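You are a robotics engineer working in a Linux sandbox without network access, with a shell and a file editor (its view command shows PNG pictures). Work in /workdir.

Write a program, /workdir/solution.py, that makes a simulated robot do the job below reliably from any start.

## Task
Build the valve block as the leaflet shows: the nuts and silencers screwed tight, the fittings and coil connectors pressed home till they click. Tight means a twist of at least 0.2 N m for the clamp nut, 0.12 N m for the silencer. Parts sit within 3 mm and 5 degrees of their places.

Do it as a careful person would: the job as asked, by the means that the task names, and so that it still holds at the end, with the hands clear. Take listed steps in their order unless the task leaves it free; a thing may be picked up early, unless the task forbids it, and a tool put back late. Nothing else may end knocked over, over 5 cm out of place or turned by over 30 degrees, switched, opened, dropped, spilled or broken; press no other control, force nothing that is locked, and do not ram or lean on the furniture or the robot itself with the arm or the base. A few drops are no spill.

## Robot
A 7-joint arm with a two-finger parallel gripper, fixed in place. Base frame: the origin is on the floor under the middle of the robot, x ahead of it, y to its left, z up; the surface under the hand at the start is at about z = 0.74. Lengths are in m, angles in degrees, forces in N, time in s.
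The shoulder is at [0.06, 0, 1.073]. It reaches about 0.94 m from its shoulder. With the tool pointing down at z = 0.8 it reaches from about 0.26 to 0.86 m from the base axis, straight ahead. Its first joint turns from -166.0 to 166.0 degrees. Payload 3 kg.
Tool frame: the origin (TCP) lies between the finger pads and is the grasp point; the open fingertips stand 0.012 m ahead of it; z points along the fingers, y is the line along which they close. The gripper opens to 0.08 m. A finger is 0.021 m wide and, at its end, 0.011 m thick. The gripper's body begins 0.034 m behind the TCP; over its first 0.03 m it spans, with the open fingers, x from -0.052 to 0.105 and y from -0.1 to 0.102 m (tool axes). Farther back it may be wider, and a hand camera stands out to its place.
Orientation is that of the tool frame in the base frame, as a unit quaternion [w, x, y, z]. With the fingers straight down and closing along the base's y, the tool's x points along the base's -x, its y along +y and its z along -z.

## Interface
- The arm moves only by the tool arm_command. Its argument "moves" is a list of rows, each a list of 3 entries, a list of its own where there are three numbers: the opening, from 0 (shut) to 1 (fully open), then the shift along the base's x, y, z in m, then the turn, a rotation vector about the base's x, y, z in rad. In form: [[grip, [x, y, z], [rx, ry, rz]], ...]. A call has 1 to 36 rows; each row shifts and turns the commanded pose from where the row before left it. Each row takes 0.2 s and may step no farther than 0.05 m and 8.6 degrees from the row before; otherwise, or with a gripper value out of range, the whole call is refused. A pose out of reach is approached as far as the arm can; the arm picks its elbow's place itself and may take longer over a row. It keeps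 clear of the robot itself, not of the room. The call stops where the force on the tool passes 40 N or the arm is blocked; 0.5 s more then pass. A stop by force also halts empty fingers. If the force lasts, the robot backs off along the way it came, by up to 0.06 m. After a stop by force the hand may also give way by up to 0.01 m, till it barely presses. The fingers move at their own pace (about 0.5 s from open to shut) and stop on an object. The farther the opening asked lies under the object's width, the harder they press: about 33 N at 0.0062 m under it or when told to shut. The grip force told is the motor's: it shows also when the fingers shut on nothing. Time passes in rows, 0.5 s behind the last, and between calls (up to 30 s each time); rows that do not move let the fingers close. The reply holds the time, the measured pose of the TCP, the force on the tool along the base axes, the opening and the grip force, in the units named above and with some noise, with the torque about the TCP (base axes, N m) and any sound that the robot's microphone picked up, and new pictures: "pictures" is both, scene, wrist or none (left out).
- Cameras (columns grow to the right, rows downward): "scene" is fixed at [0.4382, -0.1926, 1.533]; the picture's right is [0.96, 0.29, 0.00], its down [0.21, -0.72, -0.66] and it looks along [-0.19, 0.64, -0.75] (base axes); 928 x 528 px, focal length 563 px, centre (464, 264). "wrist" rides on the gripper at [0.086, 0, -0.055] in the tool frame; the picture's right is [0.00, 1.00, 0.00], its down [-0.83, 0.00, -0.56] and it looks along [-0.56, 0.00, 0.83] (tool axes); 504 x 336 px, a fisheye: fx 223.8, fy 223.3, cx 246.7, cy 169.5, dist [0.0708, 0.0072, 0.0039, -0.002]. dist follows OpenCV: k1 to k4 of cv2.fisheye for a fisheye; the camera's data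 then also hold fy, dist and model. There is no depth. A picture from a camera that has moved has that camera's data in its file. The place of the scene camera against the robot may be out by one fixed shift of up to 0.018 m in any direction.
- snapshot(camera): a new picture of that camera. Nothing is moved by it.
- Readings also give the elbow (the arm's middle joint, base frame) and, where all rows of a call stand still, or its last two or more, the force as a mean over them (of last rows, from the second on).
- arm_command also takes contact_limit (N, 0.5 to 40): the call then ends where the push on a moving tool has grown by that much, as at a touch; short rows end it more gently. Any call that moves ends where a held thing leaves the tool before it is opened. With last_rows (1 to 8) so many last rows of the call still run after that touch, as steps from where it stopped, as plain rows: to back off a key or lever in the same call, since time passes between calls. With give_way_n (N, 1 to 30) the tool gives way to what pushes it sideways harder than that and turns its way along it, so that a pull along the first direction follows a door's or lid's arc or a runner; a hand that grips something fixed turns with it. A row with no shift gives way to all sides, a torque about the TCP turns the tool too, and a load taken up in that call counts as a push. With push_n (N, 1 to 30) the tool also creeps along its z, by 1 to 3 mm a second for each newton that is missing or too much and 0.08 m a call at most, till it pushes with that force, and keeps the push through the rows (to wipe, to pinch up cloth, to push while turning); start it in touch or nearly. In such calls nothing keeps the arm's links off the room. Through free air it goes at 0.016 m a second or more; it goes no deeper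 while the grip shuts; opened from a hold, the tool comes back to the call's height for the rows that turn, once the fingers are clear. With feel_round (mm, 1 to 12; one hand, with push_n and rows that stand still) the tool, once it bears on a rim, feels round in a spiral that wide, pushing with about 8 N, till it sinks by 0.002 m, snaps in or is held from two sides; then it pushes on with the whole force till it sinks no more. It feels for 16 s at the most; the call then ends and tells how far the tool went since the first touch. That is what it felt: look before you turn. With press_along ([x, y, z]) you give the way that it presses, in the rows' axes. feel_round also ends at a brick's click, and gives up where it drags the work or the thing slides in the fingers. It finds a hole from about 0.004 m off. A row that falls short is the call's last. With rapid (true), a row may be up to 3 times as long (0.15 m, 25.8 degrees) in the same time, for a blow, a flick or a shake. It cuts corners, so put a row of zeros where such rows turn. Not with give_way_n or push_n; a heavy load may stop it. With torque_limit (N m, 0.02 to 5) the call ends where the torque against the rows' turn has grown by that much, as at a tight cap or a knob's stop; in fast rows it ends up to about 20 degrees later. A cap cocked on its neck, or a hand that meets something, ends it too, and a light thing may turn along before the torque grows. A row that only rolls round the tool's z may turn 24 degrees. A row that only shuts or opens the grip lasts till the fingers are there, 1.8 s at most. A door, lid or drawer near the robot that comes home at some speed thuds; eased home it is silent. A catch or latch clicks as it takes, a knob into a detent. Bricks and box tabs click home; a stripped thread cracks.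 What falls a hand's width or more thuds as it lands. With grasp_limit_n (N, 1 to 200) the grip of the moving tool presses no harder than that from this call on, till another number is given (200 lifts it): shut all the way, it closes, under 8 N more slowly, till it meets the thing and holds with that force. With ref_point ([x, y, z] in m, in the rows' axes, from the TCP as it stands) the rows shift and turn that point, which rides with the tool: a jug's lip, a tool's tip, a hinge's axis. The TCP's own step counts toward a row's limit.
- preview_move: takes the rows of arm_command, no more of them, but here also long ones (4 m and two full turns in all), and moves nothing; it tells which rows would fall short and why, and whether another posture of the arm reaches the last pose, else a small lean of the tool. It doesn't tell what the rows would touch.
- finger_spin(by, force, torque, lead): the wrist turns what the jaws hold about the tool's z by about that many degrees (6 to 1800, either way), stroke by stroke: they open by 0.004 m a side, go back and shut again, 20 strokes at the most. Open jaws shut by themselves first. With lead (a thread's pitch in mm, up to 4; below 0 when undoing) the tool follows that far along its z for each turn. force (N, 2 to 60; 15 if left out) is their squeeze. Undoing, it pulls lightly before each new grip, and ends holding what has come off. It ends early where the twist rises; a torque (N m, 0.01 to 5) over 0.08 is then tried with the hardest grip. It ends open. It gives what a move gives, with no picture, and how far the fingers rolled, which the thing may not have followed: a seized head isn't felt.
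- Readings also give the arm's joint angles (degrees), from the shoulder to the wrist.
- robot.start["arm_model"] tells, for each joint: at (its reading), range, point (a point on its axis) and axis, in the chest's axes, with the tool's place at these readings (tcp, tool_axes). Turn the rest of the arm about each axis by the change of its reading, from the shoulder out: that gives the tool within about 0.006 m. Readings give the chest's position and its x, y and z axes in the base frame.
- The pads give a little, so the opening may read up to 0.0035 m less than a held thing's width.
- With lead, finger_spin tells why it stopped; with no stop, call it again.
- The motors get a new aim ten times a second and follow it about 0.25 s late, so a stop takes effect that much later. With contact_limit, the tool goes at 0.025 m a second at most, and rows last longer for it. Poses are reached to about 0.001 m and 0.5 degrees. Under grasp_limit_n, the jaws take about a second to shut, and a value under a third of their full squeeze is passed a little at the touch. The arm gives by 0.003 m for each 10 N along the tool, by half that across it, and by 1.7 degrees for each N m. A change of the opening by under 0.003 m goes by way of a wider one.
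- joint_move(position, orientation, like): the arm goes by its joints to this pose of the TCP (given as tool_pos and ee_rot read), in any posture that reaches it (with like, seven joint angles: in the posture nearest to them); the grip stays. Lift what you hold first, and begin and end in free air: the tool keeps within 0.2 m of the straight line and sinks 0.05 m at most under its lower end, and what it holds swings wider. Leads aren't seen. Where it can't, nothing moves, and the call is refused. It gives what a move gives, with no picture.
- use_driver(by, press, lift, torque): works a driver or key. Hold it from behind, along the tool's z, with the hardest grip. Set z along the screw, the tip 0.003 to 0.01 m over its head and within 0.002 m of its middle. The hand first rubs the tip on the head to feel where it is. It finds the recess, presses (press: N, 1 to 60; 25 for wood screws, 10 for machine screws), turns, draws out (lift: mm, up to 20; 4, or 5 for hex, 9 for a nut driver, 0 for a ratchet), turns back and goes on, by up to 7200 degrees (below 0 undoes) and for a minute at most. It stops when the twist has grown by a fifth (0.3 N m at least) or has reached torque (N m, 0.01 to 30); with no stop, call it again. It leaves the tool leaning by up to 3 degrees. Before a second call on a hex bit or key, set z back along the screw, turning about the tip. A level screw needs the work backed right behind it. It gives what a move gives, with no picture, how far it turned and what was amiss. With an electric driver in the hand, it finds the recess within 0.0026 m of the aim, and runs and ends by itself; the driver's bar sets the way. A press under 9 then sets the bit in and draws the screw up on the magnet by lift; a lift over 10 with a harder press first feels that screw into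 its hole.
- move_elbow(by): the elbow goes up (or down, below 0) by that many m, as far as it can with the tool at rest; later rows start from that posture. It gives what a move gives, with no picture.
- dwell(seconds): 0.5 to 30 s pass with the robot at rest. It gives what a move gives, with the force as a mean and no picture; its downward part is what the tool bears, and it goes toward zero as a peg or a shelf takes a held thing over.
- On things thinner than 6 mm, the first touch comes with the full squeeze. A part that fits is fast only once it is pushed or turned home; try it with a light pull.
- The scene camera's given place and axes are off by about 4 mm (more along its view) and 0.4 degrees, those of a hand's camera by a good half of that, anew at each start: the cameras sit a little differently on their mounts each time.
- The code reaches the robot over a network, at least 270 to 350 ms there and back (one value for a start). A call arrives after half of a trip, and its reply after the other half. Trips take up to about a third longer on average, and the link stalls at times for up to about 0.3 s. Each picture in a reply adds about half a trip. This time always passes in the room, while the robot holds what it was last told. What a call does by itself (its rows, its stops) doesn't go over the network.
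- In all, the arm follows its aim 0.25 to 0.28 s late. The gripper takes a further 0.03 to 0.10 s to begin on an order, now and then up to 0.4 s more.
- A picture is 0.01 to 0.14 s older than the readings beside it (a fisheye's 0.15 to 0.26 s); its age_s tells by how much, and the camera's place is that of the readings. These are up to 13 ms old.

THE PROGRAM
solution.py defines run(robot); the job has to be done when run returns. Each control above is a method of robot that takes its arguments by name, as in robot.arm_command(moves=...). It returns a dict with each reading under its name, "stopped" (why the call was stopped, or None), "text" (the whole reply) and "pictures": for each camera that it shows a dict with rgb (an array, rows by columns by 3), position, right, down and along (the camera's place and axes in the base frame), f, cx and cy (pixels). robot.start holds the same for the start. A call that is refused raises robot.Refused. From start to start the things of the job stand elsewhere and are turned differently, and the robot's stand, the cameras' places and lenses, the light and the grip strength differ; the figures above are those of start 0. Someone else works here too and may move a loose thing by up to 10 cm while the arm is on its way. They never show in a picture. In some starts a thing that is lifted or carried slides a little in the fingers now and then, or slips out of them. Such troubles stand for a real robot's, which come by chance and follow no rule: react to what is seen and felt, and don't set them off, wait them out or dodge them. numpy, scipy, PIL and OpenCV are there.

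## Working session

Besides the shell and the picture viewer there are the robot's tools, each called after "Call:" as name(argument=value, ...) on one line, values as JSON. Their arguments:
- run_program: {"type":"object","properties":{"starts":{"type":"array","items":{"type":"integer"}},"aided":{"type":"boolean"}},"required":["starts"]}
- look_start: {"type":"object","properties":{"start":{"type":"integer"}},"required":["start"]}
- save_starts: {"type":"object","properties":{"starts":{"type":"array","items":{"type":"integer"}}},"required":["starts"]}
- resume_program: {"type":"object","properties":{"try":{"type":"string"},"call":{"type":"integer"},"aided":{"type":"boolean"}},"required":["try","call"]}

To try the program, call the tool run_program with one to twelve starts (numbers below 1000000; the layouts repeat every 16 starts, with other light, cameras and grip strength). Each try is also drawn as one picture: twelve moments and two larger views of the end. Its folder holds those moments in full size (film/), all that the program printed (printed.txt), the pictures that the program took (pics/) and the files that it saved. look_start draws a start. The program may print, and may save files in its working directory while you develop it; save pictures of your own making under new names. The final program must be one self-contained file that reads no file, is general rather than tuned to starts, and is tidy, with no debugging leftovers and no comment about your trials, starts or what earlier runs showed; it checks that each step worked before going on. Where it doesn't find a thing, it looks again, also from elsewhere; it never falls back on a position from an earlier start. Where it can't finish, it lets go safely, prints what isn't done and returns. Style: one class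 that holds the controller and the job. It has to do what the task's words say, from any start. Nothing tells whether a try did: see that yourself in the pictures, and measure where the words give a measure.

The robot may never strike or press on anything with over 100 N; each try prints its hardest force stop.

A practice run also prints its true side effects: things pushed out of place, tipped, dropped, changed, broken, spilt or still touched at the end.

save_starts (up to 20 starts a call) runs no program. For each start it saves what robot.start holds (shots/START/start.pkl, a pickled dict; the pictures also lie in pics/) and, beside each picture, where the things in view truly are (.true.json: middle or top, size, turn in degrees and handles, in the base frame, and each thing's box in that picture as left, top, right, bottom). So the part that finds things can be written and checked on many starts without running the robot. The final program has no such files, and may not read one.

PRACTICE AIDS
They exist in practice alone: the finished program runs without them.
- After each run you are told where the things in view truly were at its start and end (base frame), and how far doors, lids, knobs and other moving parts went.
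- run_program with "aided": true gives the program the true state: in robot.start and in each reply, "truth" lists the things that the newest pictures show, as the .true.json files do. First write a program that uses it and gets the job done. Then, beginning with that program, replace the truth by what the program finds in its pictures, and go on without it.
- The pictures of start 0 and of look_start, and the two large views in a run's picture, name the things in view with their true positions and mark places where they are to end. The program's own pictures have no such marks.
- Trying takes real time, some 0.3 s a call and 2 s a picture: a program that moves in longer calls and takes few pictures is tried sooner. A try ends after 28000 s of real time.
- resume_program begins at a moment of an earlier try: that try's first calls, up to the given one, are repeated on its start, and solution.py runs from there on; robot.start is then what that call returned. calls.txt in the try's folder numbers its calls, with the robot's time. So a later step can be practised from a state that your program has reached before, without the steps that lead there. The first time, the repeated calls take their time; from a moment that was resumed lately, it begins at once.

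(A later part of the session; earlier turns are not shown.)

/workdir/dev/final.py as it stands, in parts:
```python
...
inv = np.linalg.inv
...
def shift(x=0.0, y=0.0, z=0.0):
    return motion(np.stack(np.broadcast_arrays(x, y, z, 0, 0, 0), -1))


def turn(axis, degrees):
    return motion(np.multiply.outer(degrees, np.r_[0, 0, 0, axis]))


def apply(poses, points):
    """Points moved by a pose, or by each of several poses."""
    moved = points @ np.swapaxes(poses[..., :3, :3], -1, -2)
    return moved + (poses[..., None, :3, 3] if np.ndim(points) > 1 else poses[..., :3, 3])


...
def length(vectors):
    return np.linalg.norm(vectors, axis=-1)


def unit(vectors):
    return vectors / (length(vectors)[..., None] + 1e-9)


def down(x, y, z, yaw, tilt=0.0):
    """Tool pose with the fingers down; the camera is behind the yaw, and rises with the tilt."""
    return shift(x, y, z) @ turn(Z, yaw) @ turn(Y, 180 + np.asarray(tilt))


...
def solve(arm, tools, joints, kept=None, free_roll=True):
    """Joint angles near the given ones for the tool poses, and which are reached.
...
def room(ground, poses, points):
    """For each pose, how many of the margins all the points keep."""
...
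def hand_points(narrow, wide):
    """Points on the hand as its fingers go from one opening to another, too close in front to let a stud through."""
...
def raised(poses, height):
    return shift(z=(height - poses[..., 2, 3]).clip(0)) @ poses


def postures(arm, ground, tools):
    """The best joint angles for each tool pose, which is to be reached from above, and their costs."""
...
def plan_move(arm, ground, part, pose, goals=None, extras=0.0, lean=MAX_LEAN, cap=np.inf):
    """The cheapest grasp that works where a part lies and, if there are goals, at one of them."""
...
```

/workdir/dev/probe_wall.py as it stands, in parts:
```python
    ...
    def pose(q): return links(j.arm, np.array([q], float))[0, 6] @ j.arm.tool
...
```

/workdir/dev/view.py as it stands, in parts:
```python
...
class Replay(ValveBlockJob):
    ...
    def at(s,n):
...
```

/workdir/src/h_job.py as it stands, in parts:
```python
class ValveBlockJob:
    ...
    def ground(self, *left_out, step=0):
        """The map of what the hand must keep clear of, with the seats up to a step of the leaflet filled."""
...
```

```bash
cd /workdir; sed -n '409,520p' runs/041_start403/log.txt | grep -v "settle\|look$" | cut -c1-170
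```

```text
#206 448s arm_c 4x [0.0 0.0 20.0] r0 g21  -> [-53.5 -33.3 91.5] lean 0v yaw -209.9 F[-0.5 0.3 -0.1] Tz0.03 w20.7 g0  
#207 450s arm_c 2x [0.0 0.0 47.7] r0 g21  -> [-55.5 -34.6 138.8] lean 0v yaw -210.0 F[0.3 0.1 0.2] Tz0.01 w20.7 g0  
#208 451s arm_c 1x [18.2 -8.2 0.0] r0 g21  -> [-37.0 -26.9 138.8] lean 0v yaw -209.9 F[1.0 -0.6 -0.4] Tz0.00 w20.7 g0  
#209 453s arm_c 4x [0.0 0.0 75.0] r0 g21  -> [-34.7 -27.3 212.6] lean 0v yaw -209.9 F[-0.3 -0.2 -0.1] Tz0.00 w20.7 g0  
#210 455s joint   -> [-14.2 -13.2 215.5] lean 0v yaw 89.1 F[0.3 0.4 -0.4] Tz0.01 w20.7 g0  
#212 458s joint   -> [-150.7 13.0 215.0] lean 0v yaw -265.3 F[-0.4 -0.4 -0.5] Tz0.00 w20.7 g0  
#214 461s joint   -> [-127.6 147.1 215.0] lean 0v yaw -230.7 F[-0.4 0.0 0.4] Tz0.02 w20.7 g0  
#216 464s joint   -> [160.9 121.9 215.2] lean 0v yaw 56.4 F[-0.1 -0.8 0.2] Tz0.04 w20.7 g0  
#218 467s joint   -> [182.4 2.1 214.7] lean 0v yaw 76.6 F[-0.4 0.6 -0.3] Tz0.01 w20.7 g0  
>survey 
 >refit manifold [-0.0 -0.0 -0.0] lean 0^ yaw 0.0 
 <refit True manifold [-0.0 0.0 0.0] lean 0^ yaw 0.0 cpu 0.7
   identify q0.82 seen2.98 [244.8 26.0 -0.0] lean 0^ yaw 0.2
   identify q0.78 seen2.96 [4.8 104.2 11.5] lean 0^ yaw 1.8
   identify q0.60 seen1.53 [4.7 103.8 -0.0] lean 0^ yaw 1.8
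   identify q0.71 seen2.72 [-185.2 21.0 0.1] lean 0^ yaw 15.1
   identify q0.73 seen2.14 [-203.9 -70.2 0.1] lean 0^ yaw -6.6
   identify q0.66 seen2.13 [-242.1 6.7 0.1] lean 0^ yaw -151.1
   identify q0.65 seen3.38 [132.1 192.1 0.1] lean 0^ yaw 30.3
   identify q0.61 seen2.00 [322.6 97.1 0.1] lean 0^ yaw -146.0
   identify q0.60 seen2.97 [-120.2 144.6 0.1] lean 0^ yaw -33.6
   identify q0.55 seen2.80 [-17.8 214.9 0.1] lean 0^ yaw -53.6
   identify q0.60 seen1.82 [-309.4 -31.4 0.1] lean 0^ yaw -222.2
   identify q0.13 seen1.57 [-308.9 -98.1 7.0] lean 90^ yaw -158.4
   identify q0.21 seen0.38 [226.8 364.9 7.0] lean 90v yaw 85.8
   identify q0.38 seen0.38 [-250.0 25.2 30.3] lean 15v yaw 58.9
   identify q0.66 seen1.80 [-275.3 109.4 0.1] lean 0^ yaw -180.6
    leaflet [-34.3 291.5 1.2] lean 0^ yaw -1.7 [623 687 874]
    manifold [-0.0 0.0 0.0] lean 0^ yaw 0.0 [371 391 780]
    holder [244.8 26.0 -0.0] lean 0^ yaw 0.2 [562 236 749]
    clamp bar [4.8 104.2 11.5] lean 0^ yaw 1.8 [448 462 756]
    rest [4.7 103.8 -0.0] lean 0^ yaw 1.8 [448 461 746]
    red valve [-185.2 21.0 0.1] lean 0^ yaw 15.1 [255 537 763]
    green valve [-203.9 -70.2 0.1] lean 0^ yaw -6.6 [177 486 763]
    blue valve [-242.1 6.7 0.1] lean 0^ yaw -151.1 [205 568 763]
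    nut [132.1 192.1 0.1] lean 0^ yaw 30.3 [600 433 748]
    nut [322.6 97.1 0.1] lean 0^ yaw -146.0 [667 231 748]
    silencer [-121.3 -29.4 24.0] lean 0^ yaw 0.0 [264 457 787]
    silencer [121.3 -29.4 24.0] lean 0^ yaw 0.0 [436 285 787]
    connector [-120.2 144.6 0.1] lean 0^ yaw -33.6 [388 579 753]
    connector [-17.8 214.9 0.1] lean 0^ yaw -53.6 [511 556 753]
    connector [-309.4 -31.4 0.1] lean 0^ yaw -222.2 [130 589 753]
    fitting [-54.0 -34.0 22.0] lean 0^ yaw 0.0 [309 406 778]
    fitting [-18.0 -34.0 22.0] lean 0^ yaw 0.0 [334 380 778]
    fitting [-250.0 25.2 30.3] lean 15v yaw 58.9 [212 590 755]
    blanking block [-275.3 109.4 0.1] lean 0^ yaw -180.6 [254 664 753]
<survey   cpu 16.3
>choose
 >plan fitting [-250.0 25.2 30.3] lean 15v yaw 58.9
 <plan plan fitting cost inf seats False cpu 0.4
 >plan fitting [-250.0 25.2 30.3] lean 15v yaw 58.9
 <plan plan fitting cost inf seats False cpu 4.1
 >plan fitting [-250.0 25.2 30.3] lean 15v yaw 58.9 red valve [-185.2 21.0 0.1] lean 0^ yaw 15.1
 <plan plan fitting cost inf seats False cpu 4.0
 >plan fitting [-250.0 25.2 30.3] lean 15v yaw 58.9 green valve [-203.9 -70.2 0.1] lean 0^ yaw -6.6
 <plan plan fitting cost inf seats False cpu 4.1
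 >plan fitting [-250.0 25.2 30.3] lean 15v yaw 58.9 blue valve [-242.1 6.7 0.1] lean 0^ yaw -151.1
 <plan plan fitting cost 55.9 seats False w14/30 at [-253.8 29.2 18.4] lean 5v yaw -46.6 cpu 1.1
 >plan blue valve [-242.1 6.7 0.1] lean 0^ yaw -151.1
 <plan plan blue valve cost 20.7 seats False w21/37 at [-233.8 -8.5 40.6] lean 0v yaw -241.1 cpu 1.8
<choose plan blue valve cost 20.7 seats False w21/37 at [-233.8 -8.5 40.6] lean 0v yaw -241.1 cpu 15.4
>move plan blue valve cost 20.7 seats False w21/37 at [-233.8 -8.5 40.6] lean 0v yaw -241.1
 >inspect blue valve [-242.1 6.7 0.1] lean 0^ yaw -151.1  36.800
  #220 500s joint   -> [-234.0 -8.4 139.9] lean 0v yaw -241.0 F[0.1 1.0 -0.4] Tz-0.01 w20.7 g0  
  #221 502s arm_c 3x [0.0 0.0 -39.4] r0 g37  -> [-233.7 -8.3 101.3] lean 0v yaw -241.0 F[0.3 -0.5 0.3] Tz0.00 w36.6 g0  
    identify q0.77 seen0.92 [-242.5 6.6 0.1] lean 0^ yaw -151.2
 <inspect  blue valve [-242.5 6.6 0.1] lean 0^ yaw -151.2 cpu 0.9
 >plan blue valve [-242.5 6.6 0.1] lean 0^ yaw -151.2
 <plan plan blue valve cost 20.7 seats False w21/37 at [-234.2 -8.5 40.6] lean 0v yaw -241.2 cpu 1.7
 >pick plan blue valve cost 20.7 seats False w21/37 at [-234.2 -8.5 40.6] lean 0v yaw -241.2
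  #223 506s joint   -> [-233.6 -8.5 100.9] lean 0v yaw -241.0 F[-0.3 -0.5 -0.2] Tz-0.02 w36.6 g0  
  #224 507s arm_c 2x [0.0 0.0 -30.0] r0 g37  -> [-233.7 -8.2 71.3] lean 0v yaw -241.0 F[-0.5 -0.4 -0.1] Tz-0.02 w36.6 g0  
  >refit blue valve [-242.5 6.6 0.1] lean 0^ yaw -151.2 
  <refit True blue valve [-242.3 6.8 0.1] lean 0^ yaw -151.2 cpu 0.1
  #226 510s arm_c 2x [0.3 -0.0 -6.0] r0 g37  -> [-233.8 -8.5 65.0] lean 0v yaw -241.0 F[-0.3 0.3 0.1] Tz-0.01 w36.6 g0  
  #227 512s arm_c 5x [0.0 0.0 -24.0] r0 g37 conta=4.0 -> [-234.4 -9.2 39.4] lean 0v yaw -241.0 F[0.7 0.1 0.5] Tz0.00 w36.6 g0  
  #228 513s arm_c 1x [0.0 0.0 0.0] r0 g0  -> [-234.4 -9.2 39.7] lean 0v yaw -241.0 F[0.0 -0.1 0.1] Tz-0.01 w20.4 g43  mean force: [-0.03, -0.47, 0.2]
  #229 515s arm_c 3x [0.0 0.0 12.0] r0 g0 conta=10 -> [-234.2 -9.6 51.7] lean 0v yaw -241.0 F[-0.6 -0.1 -1.4] Tz-0.04 w20.4 g43  
   grasp [-17.9 -0.0 39.6] [-0.000 0.000 -1.000]
 >park
  >choose_place
  <choose_place release [249.0 177.4 0.1] lean 0^ yaw -89.8 spare 0 end [249.0 177.4 0.1] lean 0^ yaw -89.8 cpu 1.3
  #230 518s arm_c 3x [0.0 0.0 62.4] r0 g0  -> [-233.9 -9.8 114.7] lean 0v yaw -241.0 F[0.4 0.2 -1.4] Tz-0.03 w20.4 g43  
  #231 522s joint   -> [266.5 177.3 115.0] lean 0v yaw -180.3 F[-0.2 -0.6 -0.8] Tz-0.01 w20.4 g43  
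  #232 523s arm_c 4x [0.0 0.0 -50.3] r0 g0  -> [266.2 177.1 65.7] lean 0v yaw -179.8 F[0.3 0.2 -1.4] Tz0.00 w20.4 g43  
  >refit_held 
    grasp [-18.1 0.3 40.0] [-0.001 0.008 -1.000]
  #234 526s arm_c 3x [0.8 0.4 -12.6] r1 g0 conta=3 -> [267.0 178.0 52.3] lean 1v yaw -179.3 F[-0.4 0.3 -0.9] Tz0.00 w20.4 g43  
  #235 529s arm_c 11x [0.0 0.0 -17.0] r0 g0 conta=2 -> [266.2 178.8 39.9] lean 1v yaw -179.3 F[0.0 -0.3 0.5] Tz-0.02 w20.4 g42 STOP stopped in row 10: the force on the to
  >let_go
   #236 530s arm_c 1x [0.0 0.0 0.0] r0 g28  -> [266.2 178.8 39.9] lean 1v yaw -179.3 F[-0.7 0.4 -0.3] Tz-0.02 w28.0 g0  mean force: [0.18, -0.19, -0.13]
   #237 532s arm_c 5x [0.0 0.0 25.0] r0 g28  -> [266.9 178.3 64.7] lean 1v yaw -179.3 F[-0.2 -0.6 0.0] Tz0.00 w28.0 g0  
<move  plan blue valve cost 20.7 seats False w21/37 at [-233.8 -8.5 40.6] lean 0v yaw -241.1 cpu 5.2
>choose
 >plan fitting [-250.0 25.2 30.3] lean 15v yaw 58.9
 <plan plan fitting cost inf seats False cpu 0.4
 >plan fitting [-250.0 25.2 30.3] lean 15v yaw 58.9
 <plan plan fitting cost 59.0 seats False w14/30 at [-253.8 29.2 18.4] lean 5v yaw -46.6 cpu 1.3
<choose plan fitting cost 59.0 seats False w14/30 at [-253.8 29.2 18.4] lean 5v yaw -46.6 cpu 1.7
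```

```bash
cd /workdir; grep -n "plan fitting\|>pick\|MISHAP" runs/041_start409/log.txt | sed -n '1,60p' | cut -c1-170
```

```text
88: >pick plan silencer cost 0.6 seats True w24/40 at [278.5 159.9 26.0] lean 0v yaw -233.9
198:  MISHAP the silencer is not where it was
275: >pick plan silencer cost 45.3 seats False w24/40 at [256.7 217.7 19.8] lean 10v yaw 62.8
329: >pick plan silencer cost 42.5 seats False w24/40 at [275.8 201.2 19.9] lean 0v yaw -266.4
379: >pick plan silencer cost 33.5 seats False w24/40 at [278.0 196.6 17.1] lean 20v yaw -269.6
432: >pick plan silencer cost 8.2 seats True w24/40 at [218.4 68.8 35.6] lean 10v yaw -105.1
522: >plan fitting [37.1 207.3 -0.0] lean 0^ yaw -178.7
523: <plan plan fitting cost 0.9 seats True w14/30 at [37.1 207.3 26.5] lean 0v yaw -133.7 cpu 1.7
524: >plan fitting [-72.3 189.6 -0.0] lean 0^ yaw -88.4
525: <plan plan fitting cost 0.7 seats True w14/30 at [-72.3 189.6 26.5] lean 0v yaw -193.4 cpu 1.7
526: >plan fitting [169.2 -105.4 -0.0] lean 0^ yaw -210.0
527: <plan plan fitting cost inf seats False cpu 12.0
528:<choose plan fitting cost 0.7 seats True w14/30 at [-72.3 189.6 26.5] lean 0v yaw -193.4 cpu 15.5
529:>move plan fitting cost 0.7 seats True w14/30 at [-72.3 189.6 26.5] lean 0v yaw -193.4
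537: >plan fitting [-72.2 189.6 -0.0] lean 0^ yaw -88.4
538: <plan plan fitting cost 0.7 seats True w14/30 at [-72.2 189.6 26.5] lean 0v yaw -193.4 cpu 1.8
539: >pick plan fitting cost 0.7 seats True w14/30 at [-72.2 189.6 26.5] lean 0v yaw -193.4
580:<move  plan fitting cost 0.7 seats True w14/30 at [-73.0 190.4 26.5] lean 0v yaw -193.1 cpu 5.7
582: >plan fitting [36.3 208.6 -0.0] lean 0^ yaw -178.4
583: <plan plan fitting cost 1.0 seats True w14/30 at [36.3 208.6 26.5] lean 0v yaw -133.4 cpu 1.4
584: >plan fitting [169.7 -103.6 -0.0] lean 0^ yaw -209.8
585: <plan plan fitting cost inf seats False cpu 11.7
586:<choose plan fitting cost 1.0 seats True w14/30 at [36.3 208.6 26.5] lean 0v yaw -133.4 cpu 13.1
587:>move plan fitting cost 1.0 seats True w14/30 at [36.3 208.6 26.5] lean 0v yaw -133.4
595: >plan fitting [36.4 208.3 -0.0] lean 0^ yaw -178.4
596: <plan plan fitting cost 1.0 seats True w14/30 at [36.4 208.3 26.5] lean 0v yaw -133.4 cpu 1.4
597: >pick plan fitting cost 1.0 seats True w14/30 at [36.4 208.3 26.5] lean 0v yaw -133.4
638:<move  plan fitting cost 1.0 seats True w14/30 at [36.2 208.9 26.5] lean 0v yaw -133.4 cpu 4.9
640: >plan fitting [169.7 -103.2 -0.0] lean 0^ yaw -209.7
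641: <plan plan fitting cost inf seats False cpu 11.1
642: >plan fitting [169.7 -103.2 -0.0] lean 0^ yaw -209.7
643: <plan plan fitting cost 12.1 seats True w14/30 at [170.1 -104.0 32.6] lean 30v yaw -239.7 cpu 11.0
644:<choose plan fitting cost 12.1 seats True w14/30 at [170.1 -104.0 32.6] lean 30v yaw -239.7 cpu 22.1
645:>move plan fitting cost 12.1 seats True w14/30 at [170.1 -104.0 32.6] lean 30v yaw -239.7
653: >plan fitting [169.4 -103.6 -0.0] lean 0^ yaw -209.7
654: <plan plan fitting cost 12.1 seats True w14/30 at [169.8 -104.3 32.6] lean 30v yaw -239.7 cpu 12.0
655: >pick plan fitting cost 12.1 seats True w14/30 at [169.8 -104.3 32.6] lean 30v yaw -239.7
665:  MISHAP the hand met something
666:<move  plan fitting cost 12.1 seats True w14/30 at [170.1 -104.0 32.6] lean 30v yaw -239.7 cpu 13.5
718: >plan fitting [168.8 -103.7 -0.0] lean 0^ yaw -228.8
719: <plan plan fitting cost inf seats False cpu 7.6
720: >plan fitting [168.8 -103.7 -0.0] lean 0^ yaw -228.8
721: <plan plan fitting cost 20.2 seats True w14/30 at [169.2 -104.5 32.6] lean 30v yaw -243.8 cpu 13.3
722:<choose plan fitting cost 20.2 seats True w14/30 at [169.2 -104.5 32.6] lean 30v yaw -243.8 cpu 20.9
723:>move plan fitting cost 20.2 seats True w14/30 at [169.2 -104.5 32.6] lean 30v yaw -243.8
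730: >plan fitting [169.3 -102.7 -0.0] lean 0^ yaw -228.8
731: <plan plan fitting cost 20.1 seats True w14/30 at [169.7 -103.4 32.6] lean 30v yaw -243.8 cpu 11.0
732: >pick plan fitting cost 20.1 seats True w14/30 at [169.7 -103.4 32.6] lean 30v yaw -243.8
742:  MISHAP the hand met something
743:<move  plan fitting cost 20.2 seats True w14/30 at [169.2 -104.5 32.6] lean 30v yaw -243.8 cpu 12.0
795: >plan fitting [169.4 -103.1 -0.0] lean 0^ yaw -205.6
796: <plan plan fitting cost inf seats False cpu 8.5
797: >plan fitting [169.4 -103.1 -0.0] lean 0^ yaw -205.6
798: <plan plan fitting cost 61.7 seats False w14/30 at [167.2 -105.7 31.9] lean 28v yaw -258.5 cpu 59.8
799:<choose plan fitting cost 61.7 seats False w14/30 at [167.2 -105.7 31.9] lean 28v yaw -258.5 cpu 68.3
800:>move plan fitting cost 61.7 seats False w14/30 at [167.2 -105.7 31.9] lean 28v yaw -258.5
807: >plan fitting [169.1 -103.1 -0.0] lean 0^ yaw -205.6
808: <plan plan fitting cost 61.7 seats False w14/30 at [166.9 -105.7 31.9] lean 28v yaw -258.5 cpu 61.1
809: >pick plan fitting cost 61.7 seats False w14/30 at [166.9 -105.7 31.9] lean 28v yaw -258.5
841:<move  plan fitting cost 61.7 seats False w14/30 at [167.2 -105.7 31.9] lean 28v yaw -258.5 cpu 66.8
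```

```bash
cd /workdir; sed -n '520,700p' runs/041_start403/log.txt | grep -n "MISHAP\|>pick\|>inspect\|<inspect\|fitting \[" | cut -c1-170 | head -40; sed -n '653,666p;795,900p' runs/041_start409/log.txt | grep -v "settle\|look$" | cut -c1-190
```

```text
3: >inspect fitting [-250.0 25.2 30.3] lean 15v yaw 58.9  30.000
16:  MISHAP the fitting is not where it was
17: <inspect  fitting [-250.0 25.2 30.3] lean 15v yaw 58.9 cpu 3.7
98:    fitting [-54.0 -34.0 22.0] lean 0^ yaw 0.0 [309 406 778]
99:    fitting [-18.0 -34.0 22.0] lean 0^ yaw 0.0 [334 380 778]
100:    fitting [221.9 363.2 -0.0] lean 0^ yaw -238.0 [785 491 756]
104: >plan fitting [221.9 363.2 -0.0] lean 0^ yaw -238.0
106: >plan fitting [221.9 363.2 -0.0] lean 0^ yaw -238.0
110: >inspect fitting [221.9 363.2 -0.0] lean 0^ yaw -238.0  30.000
115: <inspect  fitting [221.9 363.5 -0.0] lean 0^ yaw -238.0 cpu 0.7
116: >plan fitting [221.9 363.5 -0.0] lean 0^ yaw -238.0
118: >pick plan fitting cost 38.5 seats False w14/30 at [225.8 357.3 30.1] lean 50v yaw -58.0
122:  >refit fitting [221.9 363.5 -0.0] lean 0^ yaw -58.0 
124:  <refit True fitting [222.1 363.2 -0.0] lean 0^ yaw -58.0 cpu 0.1
152: >plan fitting [270.9 56.0 6.5] lean 0^ yaw -269.7
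156: >inspect fitting [270.9 56.0 6.5] lean 0^ yaw -269.7  30.000
168: <inspect  fitting [270.5 55.6 6.5] lean 0^ yaw -269.7 cpu 4.3
169: >plan fitting [270.5 55.6 6.5] lean 0^ yaw -269.7
171: >pick plan fitting cost 1.2 seats True w14/30 at [270.5 55.6 37.5] lean 0v yaw -239.7
175:  >refit fitting [270.5 55.6 6.5] lean 0^ yaw -59.7 
177:  <refit True fitting [270.3 55.7 6.5] lean 0^ yaw -59.7 cpu 0.1
 >plan fitting [169.4 -103.6 -0.0] lean 0^ yaw -209.7
 <plan plan fitting cost 12.1 seats True w14/30 at [169.8 -104.3 32.6] lean 30v yaw -239.7 cpu 12.0
 >pick plan fitting cost 12.1 seats True w14/30 at [169.8 -104.3 32.6] lean 30v yaw -239.7
  #313 753s arm_c 2x [0.0 0.0 30.0] r0 g30  -> [170.2 -103.9 130.7] lean 30v yaw -239.8 F[0.2 -0.4 0.1] Tz0.01 w29.9 g0  
  #314 754s joint   -> [170.3 -104.0 130.4] lean 30v yaw -239.8 F[0.4 0.5 -0.6] Tz-0.02 w29.9 g0  
  #315 756s arm_c 5x [0.0 0.0 -67.4] r0 g30  -> [169.6 -104.4 62.4] lean 30v yaw -239.8 F[-0.1 0.2 0.7] Tz-0.02 w29.9 g0  
  >refit fitting [169.4 -103.6 -0.0] lean 0^ yaw -239.7 
  <refit True fitting [169.7 -103.3 -0.0] lean 0^ yaw -239.7 cpu 0.1
  #317 758s arm_c 2x [0.3 -0.3 -6.0] r0 g30  -> [169.7 -104.6 56.4] lean 30v yaw -239.8 F[-0.1 0.1 -0.3] Tz0.00 w29.9 g0  
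  #318 760s arm_c 5x [0.0 0.0 -24.0] r0 g30 conta=4.0 -> [169.6 -104.2 34.7] lean 30v yaw -239.7 F[0.7 -1.0 -0.2] Tz-0.02 w29.9 g0 STOP stopped in row 5: the force on the tool chang 
  MISHAP the hand met something
<move  plan fitting cost 12.1 seats True w14/30 at [170.1 -104.0 32.6] lean 30v yaw -239.7 cpu 13.5
 >plan fitting [169.4 -103.1 -0.0] lean 0^ yaw -205.6
 <plan plan fitting cost inf seats False cpu 8.5
 >plan fitting [169.4 -103.1 -0.0] lean 0^ yaw -205.6
 <plan plan fitting cost 61.7 seats False w14/30 at [167.2 -105.7 31.9] lean 28v yaw -258.5 cpu 59.8
<choose plan fitting cost 61.7 seats False w14/30 at [167.2 -105.7 31.9] lean 28v yaw -258.5 cpu 68.3
>move plan fitting cost 61.7 seats False w14/30 at [167.2 -105.7 31.9] lean 28v yaw -258.5
 >inspect fitting [169.4 -103.1 -0.0] lean 0^ yaw -205.6  30.000
  #352 884s joint   -> [167.3 -106.5 140.1] lean 28v yaw -258.8 F[0.0 -0.2 -0.5] Tz0.04 w29.9 g0  
  #353 886s arm_c 3x [0.0 0.0 -40.0] r0 g30  -> [167.0 -106.0 100.0] lean 28v yaw -258.7 F[0.1 0.2 -0.6] Tz0.02 w29.9 g0  
    identify q0.55 seen1.33 [169.1 -103.1 -0.0] lean 0^ yaw -198.9
 <inspect  fitting [169.1 -103.1 -0.0] lean 0^ yaw -205.6 cpu 0.7
 >plan fitting [169.1 -103.1 -0.0] lean 0^ yaw -205.6
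 <plan plan fitting cost 61.7 seats False w14/30 at [166.9 -105.7 31.9] lean 28v yaw -258.5 cpu 61.1
 >pick plan fitting cost 61.7 seats False w14/30 at [166.9 -105.7 31.9] lean 28v yaw -258.5
  #355 918s joint   -> [166.9 -106.1 100.2] lean 28v yaw -258.7 F[-0.2 0.3 0.4] Tz0.05 w29.9 g0  
  #356 919s arm_c 3x [0.0 0.0 -38.1] r0 g30  -> [167.1 -106.0 62.0] lean 28v yaw -258.8 F[-0.5 -0.2 -0.4] Tz0.00 w29.9 g0  
  >refit fitting [169.1 -103.1 -0.0] lean 0^ yaw -85.6 
  <refit True fitting [168.9 -102.8 -0.0] lean 0^ yaw -85.6 cpu 0.1
  #358 921s arm_c 2x [0.3 0.2 -6.0] r0 g30  -> [166.5 -105.3 55.4] lean 28v yaw -258.8 F[0.8 0.2 -0.5] Tz0.01 w29.9 g0  
  #359 923s arm_c 5x [0.0 0.0 -24.0] r0 g30 conta=4.0 -> [166.6 -105.2 32.1] lean 28v yaw -258.8 F[0.3 -0.3 0.4] Tz0.00 w29.9 g0  
  #360 924s arm_c 1x [0.0 0.0 0.0] r0 g0  -> [166.6 -105.3 32.1] lean 28v yaw -258.8 F[0.4 0.0 0.2] Tz0.01 w12.7 g42  mean force: [-0.45, -0.3, 0.16]
  #361 926s arm_c 3x [0.0 0.0 12.0] r0 g0 conta=10 -> [167.1 -105.3 43.9] lean 28v yaw -258.7 F[-1.1 -0.3 -0.1] Tz0.00 w12.7 g41  
   grasp [-13.2 0.0 29.8] [0.342 -0.000 -0.940]
 >park
  >choose_place
  <choose_place release [218.6 76.5 6.5] lean 0^ yaw -59.5 spare 0 end [218.6 76.5 6.5] lean 0^ yaw -59.5 cpu 3.3
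  #362 932s arm_c 3x [0.0 0.0 71.1] r0 g0  -> [166.9 -105.3 115.5] lean 28v yaw -258.6 F[0.2 -0.1 -0.2] Tz0.00 w12.7 g41  
  #363 934s joint   -> [205.7 12.4 158.6] lean 22v yaw -253.6 F[-0.4 0.4 -0.5] Tz-0.01 w12.7 g41  
  #364 936s joint   -> [220.1 74.4 114.7] lean 20v yaw -239.6 F[-0.2 0.7 -1.0] Tz0.01 w12.7 g41  
  #365 938s arm_c 4x [0.0 0.0 -51.0] r0 g0  -> [219.9 74.6 63.5] lean 20v yaw -239.6 F[-0.4 -0.1 1.1] Tz0.01 w12.7 g41  
  >refit holder [245.0 28.7 -0.0] lean 0^ yaw 0.5  
  <refit True holder [245.2 28.7 -0.0] lean 0^ yaw 0.4 cpu 0.1
  >refit_held 
    grasp [-13.1 0.0 28.8] [0.352 -0.013 -0.936]
  #367 940s arm_c 3x [-0.1 0.1 -13.9] r1 g0 conta=3 -> [219.8 74.5 50.3] lean 20v yaw -239.5 F[-0.2 -0.1 -0.1] Tz0.01 w12.7 g42  
  #368 943s arm_c 11x [0.0 0.0 -17.0] r0 g0 conta=2 -> [219.7 74.7 38.7] lean 20v yaw -239.5 F[0.0 -0.3 -0.2] Tz0.01 w12.7 g41 STOP stopped in row 10: the force on the tool chan 
  >let_go
   #369 944s arm_c 1x [0.0 0.0 0.0] r0 g21  -> [219.7 74.8 38.6] lean 21v yaw -239.6 F[0.3 0.7 0.5] Tz0.04 w20.9 g0  mean force: [-0.02, 0.25, -0.18]
   #370 946s arm_c 5x [0.0 0.0 25.0] r0 g21  -> [220.0 74.4 64.1] lean 21v yaw -239.6 F[-0.3 0.0 0.6] Tz-0.04 w20.9 g0  
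<move  plan fitting cost 61.7 seats False w14/30 at [167.2 -105.7 31.9] lean 28v yaw -258.5 cpu 66.8
>choose
 >plan fitting [218.9 76.6 6.5] lean 0^ yaw -59.6
 <plan plan fitting cost 3.3 seats True w14/30 at [218.9 76.6 37.5] lean 0v yaw -224.6 cpu 1.2
<choose plan fitting cost 3.3 seats True w14/30 at [218.9 76.6 37.5] lean 0v yaw -224.6 cpu 1.2
>move plan fitting cost 3.3 seats True w14/30 at [218.9 76.6 37.5] lean 0v yaw -224.6
 >inspect fitting [218.9 76.6 6.5] lean 0^ yaw -59.6  30.000
  #371 949s arm_c 2x [0.0 0.0 36.3] r0 g21  -> [219.6 74.3 100.2] lean 21v yaw -239.6 F[0.1 -0.3 -0.5] Tz0.02 w20.9 g0  
  #372 950s joint   -> [218.8 76.5 100.1] lean 0v yaw -224.6 F[-0.5 0.7 -0.6] Tz0.03 w20.9 g0  
  #373 952s arm_c 1x [0.0 0.0 0.0] r0 g30  -> [218.8 76.5 100.2] lean 0v yaw -224.6 F[0.7 -0.8 0.4] Tz-0.02 w29.7 g0  mean force: [-0.17, -0.01, 0.05]
    identify q0.64 seen1.27 [216.0 79.5 -0.0] lean 0^ yaw -169.1
  #375 955s arm_c 1x [0.0 0.0 22.5] r0 g30  -> [220.0 76.6 122.6] lean 0v yaw -224.6 F[0.4 -0.2 0.5] Tz0.00 w29.7 g0  
  #376 958s joint   -> [218.5 76.5 122.3] lean 0v yaw 50.4 F[-0.7 -0.6 0.4] Tz0.03 w29.7 g0  
  #378 962s joint   -> [218.9 76.5 122.3] lean 0v yaw -229.5 F[-1.0 0.1 -0.3] Tz0.01 w29.7 g0  
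    identify q0.64 seen3.92 [219.3 76.2 6.5] lean 0^ yaw -25.7
 <inspect  fitting [219.3 76.2 6.5] lean 0^ yaw -59.6 cpu 3.6
 >plan fitting [219.3 76.2 6.5] lean 0^ yaw -59.6
 <plan plan fitting cost 3.3 seats True w14/30 at [219.3 76.2 37.5] lean 0v yaw -224.6 cpu 1.5
 >pick plan fitting cost 3.3 seats True w14/30 at [219.3 76.2 37.5] lean 0v yaw -224.6
  #380 967s joint   -> [219.0 76.5 122.3] lean 0v yaw -224.8 F[-0.9 -0.4 -0.2] Tz0.02 w29.7 g0  
  #381 968s arm_c 4x [0.0 0.0 -55.0] r0 g30  -> [220.1 76.2 67.7] lean 0v yaw -225.0 F[0.4 -0.1 -0.4] Tz0.02 w29.7 g0  
  >refit fitting [219.3 76.2 6.5] lean 0^ yaw -44.6 
  <refit True fitting [218.7 76.6 6.5] lean 0^ yaw -44.6 cpu 0.1
  #383 971s arm_c 2x [0.4 0.7 -6.0] r0 g30  -> [219.2 76.5 61.7] lean 0v yaw -225.0 F[0.8 0.0 0.4] Tz0.00 w29.7 g0  
  #384 972s arm_c 5x [0.0 0.0 -24.0] r0 g30 conta=4.0 -> [219.2 76.6 37.8] lean 0v yaw -225.0 F[0.4 -0.2 -0.2] Tz0.00 w29.7 g0  
  #385 974s arm_c 1x [0.0 0.0 0.0] r0 g0  -> [219.2 76.6 37.8] lean 0v yaw -224.5 F[-0.3 0.0 0.0] Tz0.00 w12.4 g41  mean force: [-0.17, 0.24, -0.12]
  #386 975s arm_c 3x [0.0 0.0 12.0] r0 g0 conta=10 -> [218.7 75.8 50.1] lean 0v yaw -224.5 F[-0.5 -0.4 0.3] Tz0.00 w12.4 g41  
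   grasp [-0.4 -0.0 31.3] [-0.000 -0.000 -1.000]
 >insert
  #387 977s arm_c 4x [0.0 0.0 80.5] r0 g0  -> [217.9 76.0 130.2] lean 0v yaw -224.5 F[-0.9 -0.2 -0.7] Tz0.03 w12.4 g41  
  #388 980s joint   -> [54.4 -33.6 130.0] lean 0v yaw -120.1 F[-0.3 0.3 1.0] Tz-0.02 w12.4 g41  
  #389 981s arm_c 1x [0.0 0.0 -3.7] r0 g0  -> [54.6 -33.6 127.0] lean 0v yaw -120.2 F[0.4 0.1 -0.9] Tz0.01 w12.4 g41  
  >refit_manifold 
  >refit_held 
    grasp [0.7 0.1 30.9] [-0.061 -0.007 -0.998]
  #391 984s arm_c 7x [1.1 -0.3 -50.4] r4 g0  -> [54.9 -32.9 75.1] lean 3v yaw -120.0 F[-0.3 0.1 -0.3] Tz0.01 w12.4 g41  
  >refit_manifold 
  >refit_held 
    grasp [-0.2 -0.4 30.2] [-0.005 0.003 -1.000]
  >press_home 
   #393 987s arm_c 4x [-0.7 0.3 -11.7] r3 g0 conta=4 -> [53.9 -33.7 64.0] lean 0v yaw -119.9 F[-0.3 0.0 0.0] Tz-0.02 w12.4 g41  
   #394 990s arm_c 11x [0.0 0.0 -15.0] r0 g0 conta=4 -> [53.9 -34.3 51.3] lean 0v yaw -119.9 F[0.8 0.9 -4.4] Tz0.03 w12.4 g41 STOP stopped in row 11: the force on the tool chan heard: snap
   #395 992s arm_c 6x [0.0 0.0 0.0] r0 g0 push_=10 -> [53.9 -34.3 51.3] lean 0v yaw -119.9 F[-5.6 -0.2 10.7] Tz0.05 w12.4 g41  mean force: [-4.91, -0.01, 10.1]
  <press_home True cpu 0.0
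  >leave_in seat fitting 54
   >let_go
    #396 994s arm_c 2x [0.0 0.0 3.2] r0 g0  -> [53.9 -34.3 51.3] lean 0v yaw -119.9 F[-2.7 2.1 1.2] Tz-0.01 w12.4 g41  
    #397 995s arm_c 1x [0.0 0.0 0.0] r0 g21  -> [54.1 -33.8 51.4] lean 0v yaw -119.9 F[1.0 -0.4 -0.9] Tz0.03 w20.6 g0  mean force: [-0.37, 0.45, 0.1]
    #398 997s arm_c 5x [0.0 0.0 25.0] r0 g21  -> [54.3 -33.6 77.0] lean 0v yaw -119.9 F[-0.7 -0.7 0.3] Tz-0.03 w20.6 g0  
```

```bash
cd /workdir/dev; cat > t9.py <<'E'
from view import *
import time, final
np.set_printoptions(suppress=True, linewidth=170)
j = Replay('041_start403'); j.at(205)
part=[t for t in j.things if t.name=='fitting' and not t.seat][0]; P=part.pose.copy()
out=unit(np.r_[P[:2,3]-j.arm.pivots[0,:2],0]); print('dist',length(P[:2,3]-j.arm.pivots[0,:2]), j.arm.limits[3], j.arm.limits[1])
g=j.ground(part)
for d in -10,-5,0,5,15:
  for yaw in 0,7:
    t0=time.time(); Q=shift(*d*out)@P@turn(Z,yaw); p=plan_move(j.arm,g,part,Q)
    if p.cost<np.inf:
        T=p.start@p.approach; q,c=postures(j.arm,g,T[None]); h=solve(j.arm,raised(T[None],140),q)[0]
        print(d,yaw,round(p.cost,1),T[:3,3].round(),T[:3,2].round(2),q.round(),h.round(),c.round(1),length(T[:3,3]-200*T[:3,2]-j.arm.pivots[0]).round(), round(time.time()-t0,1))
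    else: print(d,yaw,'inf', round(time.time()-t0,1))
E
OMP_NUM_THREADS=1 python3 t9.py; cd ..; grep -h -A3 "cost 38.5 seats False w14" runs/041_start403/log.txt | head; grep -h "lean 50v" runs/0[23]*start{3,179,307,323,403}/log.txt | grep "pick plan fitting" | cut -c1-150
```

```text
dist 877.1847877968407 [ 32. 177.] [-56.  99.]
-10 0 10.5 [778. 480.  28.] [ 0.13  0.75 -0.64] [[30. 82.  0. 40. 63. 41. 86.]] [[30. 64. -0. 56. 62. 42. 87.]] [2.1] 786.0 4.2
-10 7 12.9 [776. 479.  30.] [ 0.24  0.73 -0.64] [[32. 77.  0. 49. 70. 32. 85.]] [[31. 61. -0. 62. 66. 33. 89.]] [1.6] 767.0 6.5
-5 0 13.7 [781. 478.  26.] [ 0.13  0.75 -0.64] [[29. 84.  0. 38. 62. 42. 87.]] [[29. 65. -0. 55. 62. 43. 88.]] [2.4] 788.0 5.4
-5 7 15.6 [780. 482.  30.] [ 0.24  0.73 -0.64] [[31. 79.  0. 45. 67. 33. 87.]] [[31. 62. -0. 60. 65. 34. 91.]] [1.7] 772.0 6.4
0 0 inf 16.6
0 7 55.8 [785. 484.  30.] [ 0.24  0.73 -0.64] [[31. 81.  0. 41. 65. 33. 70.]] [[31. 64. -0. 57. 63. 34. 72.]] [2.] 777.0 14.1
5 0 inf 15.5
5 7 inf 13.5
15 0 inf 13.8
15 7 inf 12.0
 <plan plan fitting cost 38.5 seats False w14/30 at [225.8 357.3 30.1] lean 50v yaw -58.0 cpu 16.8
 >pick plan fitting cost 38.5 seats False w14/30 at [225.8 357.3 30.1] lean 50v yaw -58.0
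  #275 672s joint   -> [226.0 357.5 99.6] lean 50v yaw -58.0 F[0.0 -0.3 -0.6] Tz-0.02 w30.2 g0  
  #276 673s arm_c 3x [0.0 0.0 -39.9] r0 g30  -> [225.0 358.8 60.4] lean 50v yaw -58.0 F[0.4 0.4 -0.2] Tz-0.01 w30.2 g0  
  #277 look
 >pick plan fitting cost 30.6 seats True w14/30 at [225.6 356.9 30.1] lean 50v yaw -59.5
 >pick plan fitting cost 48.9 seats False w14/30 at [223.4 359.5 33.9] lean 50v yaw -61.8
 >pick plan fitting cost 41.1 seats False w14/30 at [222.7 360.6 33.9] lean 50v yaw -60.3
 >pick plan fitting cost 44.9 seats False w14/30 at [227.5 354.8 26.3] lean 50v yaw -56.6
 >pick plan fitting cost 45.4 seats False w14/30 at [227.0 354.5 26.3] lean 50v yaw -61.5
 >pick plan fitting cost 48.5 seats False w14/30 at [227.0 356.5 30.1] lean 50v yaw -62.5grep: runs/0[23]*start3/log.txt: No such file or directory
```

```bash
cd /workdir/dev; cat > t10.py <<'E'
from view import *
import time, final
np.set_printoptions(suppress=True, linewidth=200)
j = Replay('041_start403'); j.at(205)
part=[t for t in j.things if t.name=='fitting' and not t.seat][0]; P=part.pose.copy()
g=j.ground(part); pts=hand_points(14,30)
for tilt in -50,-40,-30,30,40,50:
    T=down(*P[:2,3],24,np.arange(0,360,15),tilt)@shift(0,0,-9.5)
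    q,c=postures(j.arm,g,T); r=room(g,T,pts); w=length(T[:,:3,3]-200*T[:,:3,2]-j.arm.pivots[0])
    k=np.argsort(w)[:7]
    print('tilt',tilt)
    for i in k: 
        print('  ',T[i,:3,2].round(2),w[i].round(),r[i],c[i].round(1),q[i].round())
print(length(j.arm.pivots[3]-j.arm.pivots[1]), length(j.arm.pivots[5]-j.arm.pivots[3]), apply(inv(j.arm.tool), j.arm.pivots[4:7]))
E
OMP_NUM_THREADS=1 python3 t10.py
```

```text
tilt -50
   [ 0.66  0.38 -0.64] 738.0 0 4.2 [ 53.  87. -30.  46.  71.   5. -35.]
   [ 0.54  0.54 -0.64] 741.0 0 1.1 [ 38.  80.   0.  48.  64.   6. -69.]
   [ 0.74  0.2  -0.64] 748.0 0 1.6 [ 32.  79.   0.  48. -70.  14.  81.]
   [ 0.38  0.66 -0.64] 757.0 0 1.4 [ 34.  78.   0.  47.  70.  21. -86.]
   [ 0.77  0.   -0.64] 770.0 0 1.8 [ 36.  80.   0.  44. -67.  29.  89.]
   [ 0.2   0.74 -0.64] 783.0 0 2.0 [ 31.  83.   0.  38.  63.  37. -90.]
   [ 0.74 -0.2  -0.64] 801.0 0 inf [0. 0. 0. 0. 0. 0. 0.]
tilt -40
   [ 0.56  0.32 -0.77] 758.0 0 0.3 [ 33.  77.   0.  53. -13.  10.  15.]
   [ 0.45  0.45 -0.77] 760.0 0 0.3 [ 35.  78.   0.  51.  29.  13. -36.]
   [ 0.62  0.17 -0.77] 766.0 0 0.8 [ 34.  78.   0.  48. -39.  19.  52.]
   [ 0.32  0.56 -0.77] 773.0 0 0.8 [ 34.  79.   0.  45.  43.  25. -61.]
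   [ 0.64  0.   -0.77] 784.0 0 1.7 [ 36.  82.   0.  39. -44.  33.  68.]
   [ 0.17  0.62 -0.77] 794.0 0 inf [0. 0. 0. 0. 0. 0. 0.]
   [ 0.62 -0.17 -0.77] 809.0 0 inf [0. 0. 0. 0. 0. 0. 0.]
tilt -30
   [ 0.43  0.25 -0.87] 783.0 0 0.8 [34. 80.  0. 43. -5. 27.  8.]
   [ 0.35  0.35 -0.87] 785.0 0 0.8 [ 34.  81.   0.  41.  12.  29. -20.]
   [ 0.48  0.13 -0.87] 789.0 0 1.4 [ 35.  82.   0.  38. -18.  33.  33.]
   [ 0.25  0.43 -0.87] 795.0 0 inf [0. 0. 0. 0. 0. 0. 0.]
   [ 0.5   0.   -0.87] 803.0 0 inf [0. 0. 0. 0. 0. 0. 0.]
   [ 0.13  0.48 -0.87] 811.0 0 inf [0. 0. 0. 0. 0. 0. 0.]
   [ 0.48 -0.13 -0.87] 822.0 0 inf [0. 0. 0. 0. 0. 0. 0.]
tilt 30
   [ 0.43  0.25 -0.87] 783.0 0 1.0 [  34.   80.    0.   43.   -5.   27. -172.]
   [ 0.35  0.35 -0.87] 785.0 0 2.4 [  34.   81.    0.   41.   12.   29. -200.]
   [ 0.48  0.13 -0.87] 789.0 0 1.5 [  35.   82.    0.   38.  -18.   33. -147.]
   [ 0.25  0.43 -0.87] 795.0 0 inf [0. 0. 0. 0. 0. 0. 0.]
   [ 0.5  -0.   -0.87] 803.0 0 inf [0. 0. 0. 0. 0. 0. 0.]
   [ 0.13  0.48 -0.87] 811.0 0 inf [0. 0. 0. 0. 0. 0. 0.]
   [ 0.48 -0.13 -0.87] 822.0 0 inf [0. 0. 0. 0. 0. 0. 0.]
tilt 40
   [ 0.56  0.32 -0.77] 758.0 0 0.5 [  33.   77.    0.   53.  -13.   10. -165.]
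   [ 0.45  0.45 -0.77] 760.0 0 3.5 [  17.   83.   30.   50.  -37.   15. -180.]
   [ 0.62  0.17 -0.77] 766.0 0 0.8 [  34.   78.    0.   49.  -39.   19. -128.]
   [ 0.32  0.56 -0.77] 773.0 0 6.6 [ 46.  83. -30.  42.  78.  34. 112.]
   [ 0.64 -0.   -0.77] 784.0 0 1.5 [  36.   82.    0.   39.  -44.   33. -111.]
   [ 0.17  0.62 -0.77] 794.0 0 inf [0. 0. 0. 0. 0. 0. 0.]
   [ 0.62 -0.17 -0.77] 809.0 0 inf [0. 0. 0. 0. 0. 0. 0.]
tilt 50
   [ 0.66  0.38 -0.64] 738.0 0 4.9 [  16.   85.   30.   45.  -89.   11. -121.]
   [ 0.54  0.54 -0.64] 741.0 0 3.8 [  15.   86.   30.   51.  -45.    1. -175.]
   [ 0.74  0.2  -0.64] 748.0 0 1.4 [ 32.  79.   0.  48. -70.  14. -99.]
   [ 0.38  0.66 -0.64] 757.0 0 1.7 [34. 78.  0. 47. 70. 21. 94.]
   [ 0.77 -0.   -0.64] 770.0 0 1.5 [ 36.  80.   0.  44. -67.  29. -91.]
   [ 0.2   0.74 -0.64] 783.0 1 2.3 [31. 83.  0. 38. 63. 37. 90.]
   [ 0.74 -0.2  -0.64] 801.0 0 inf [0. 0. 0. 0. 0. 0. 0.]
326.5557532795892 392.7305182946699 [[  48.5  -73.4 -207. ]
 [  48.5  -73.4 -207. ]
 [  -0.1    0.  -100. ]]
```

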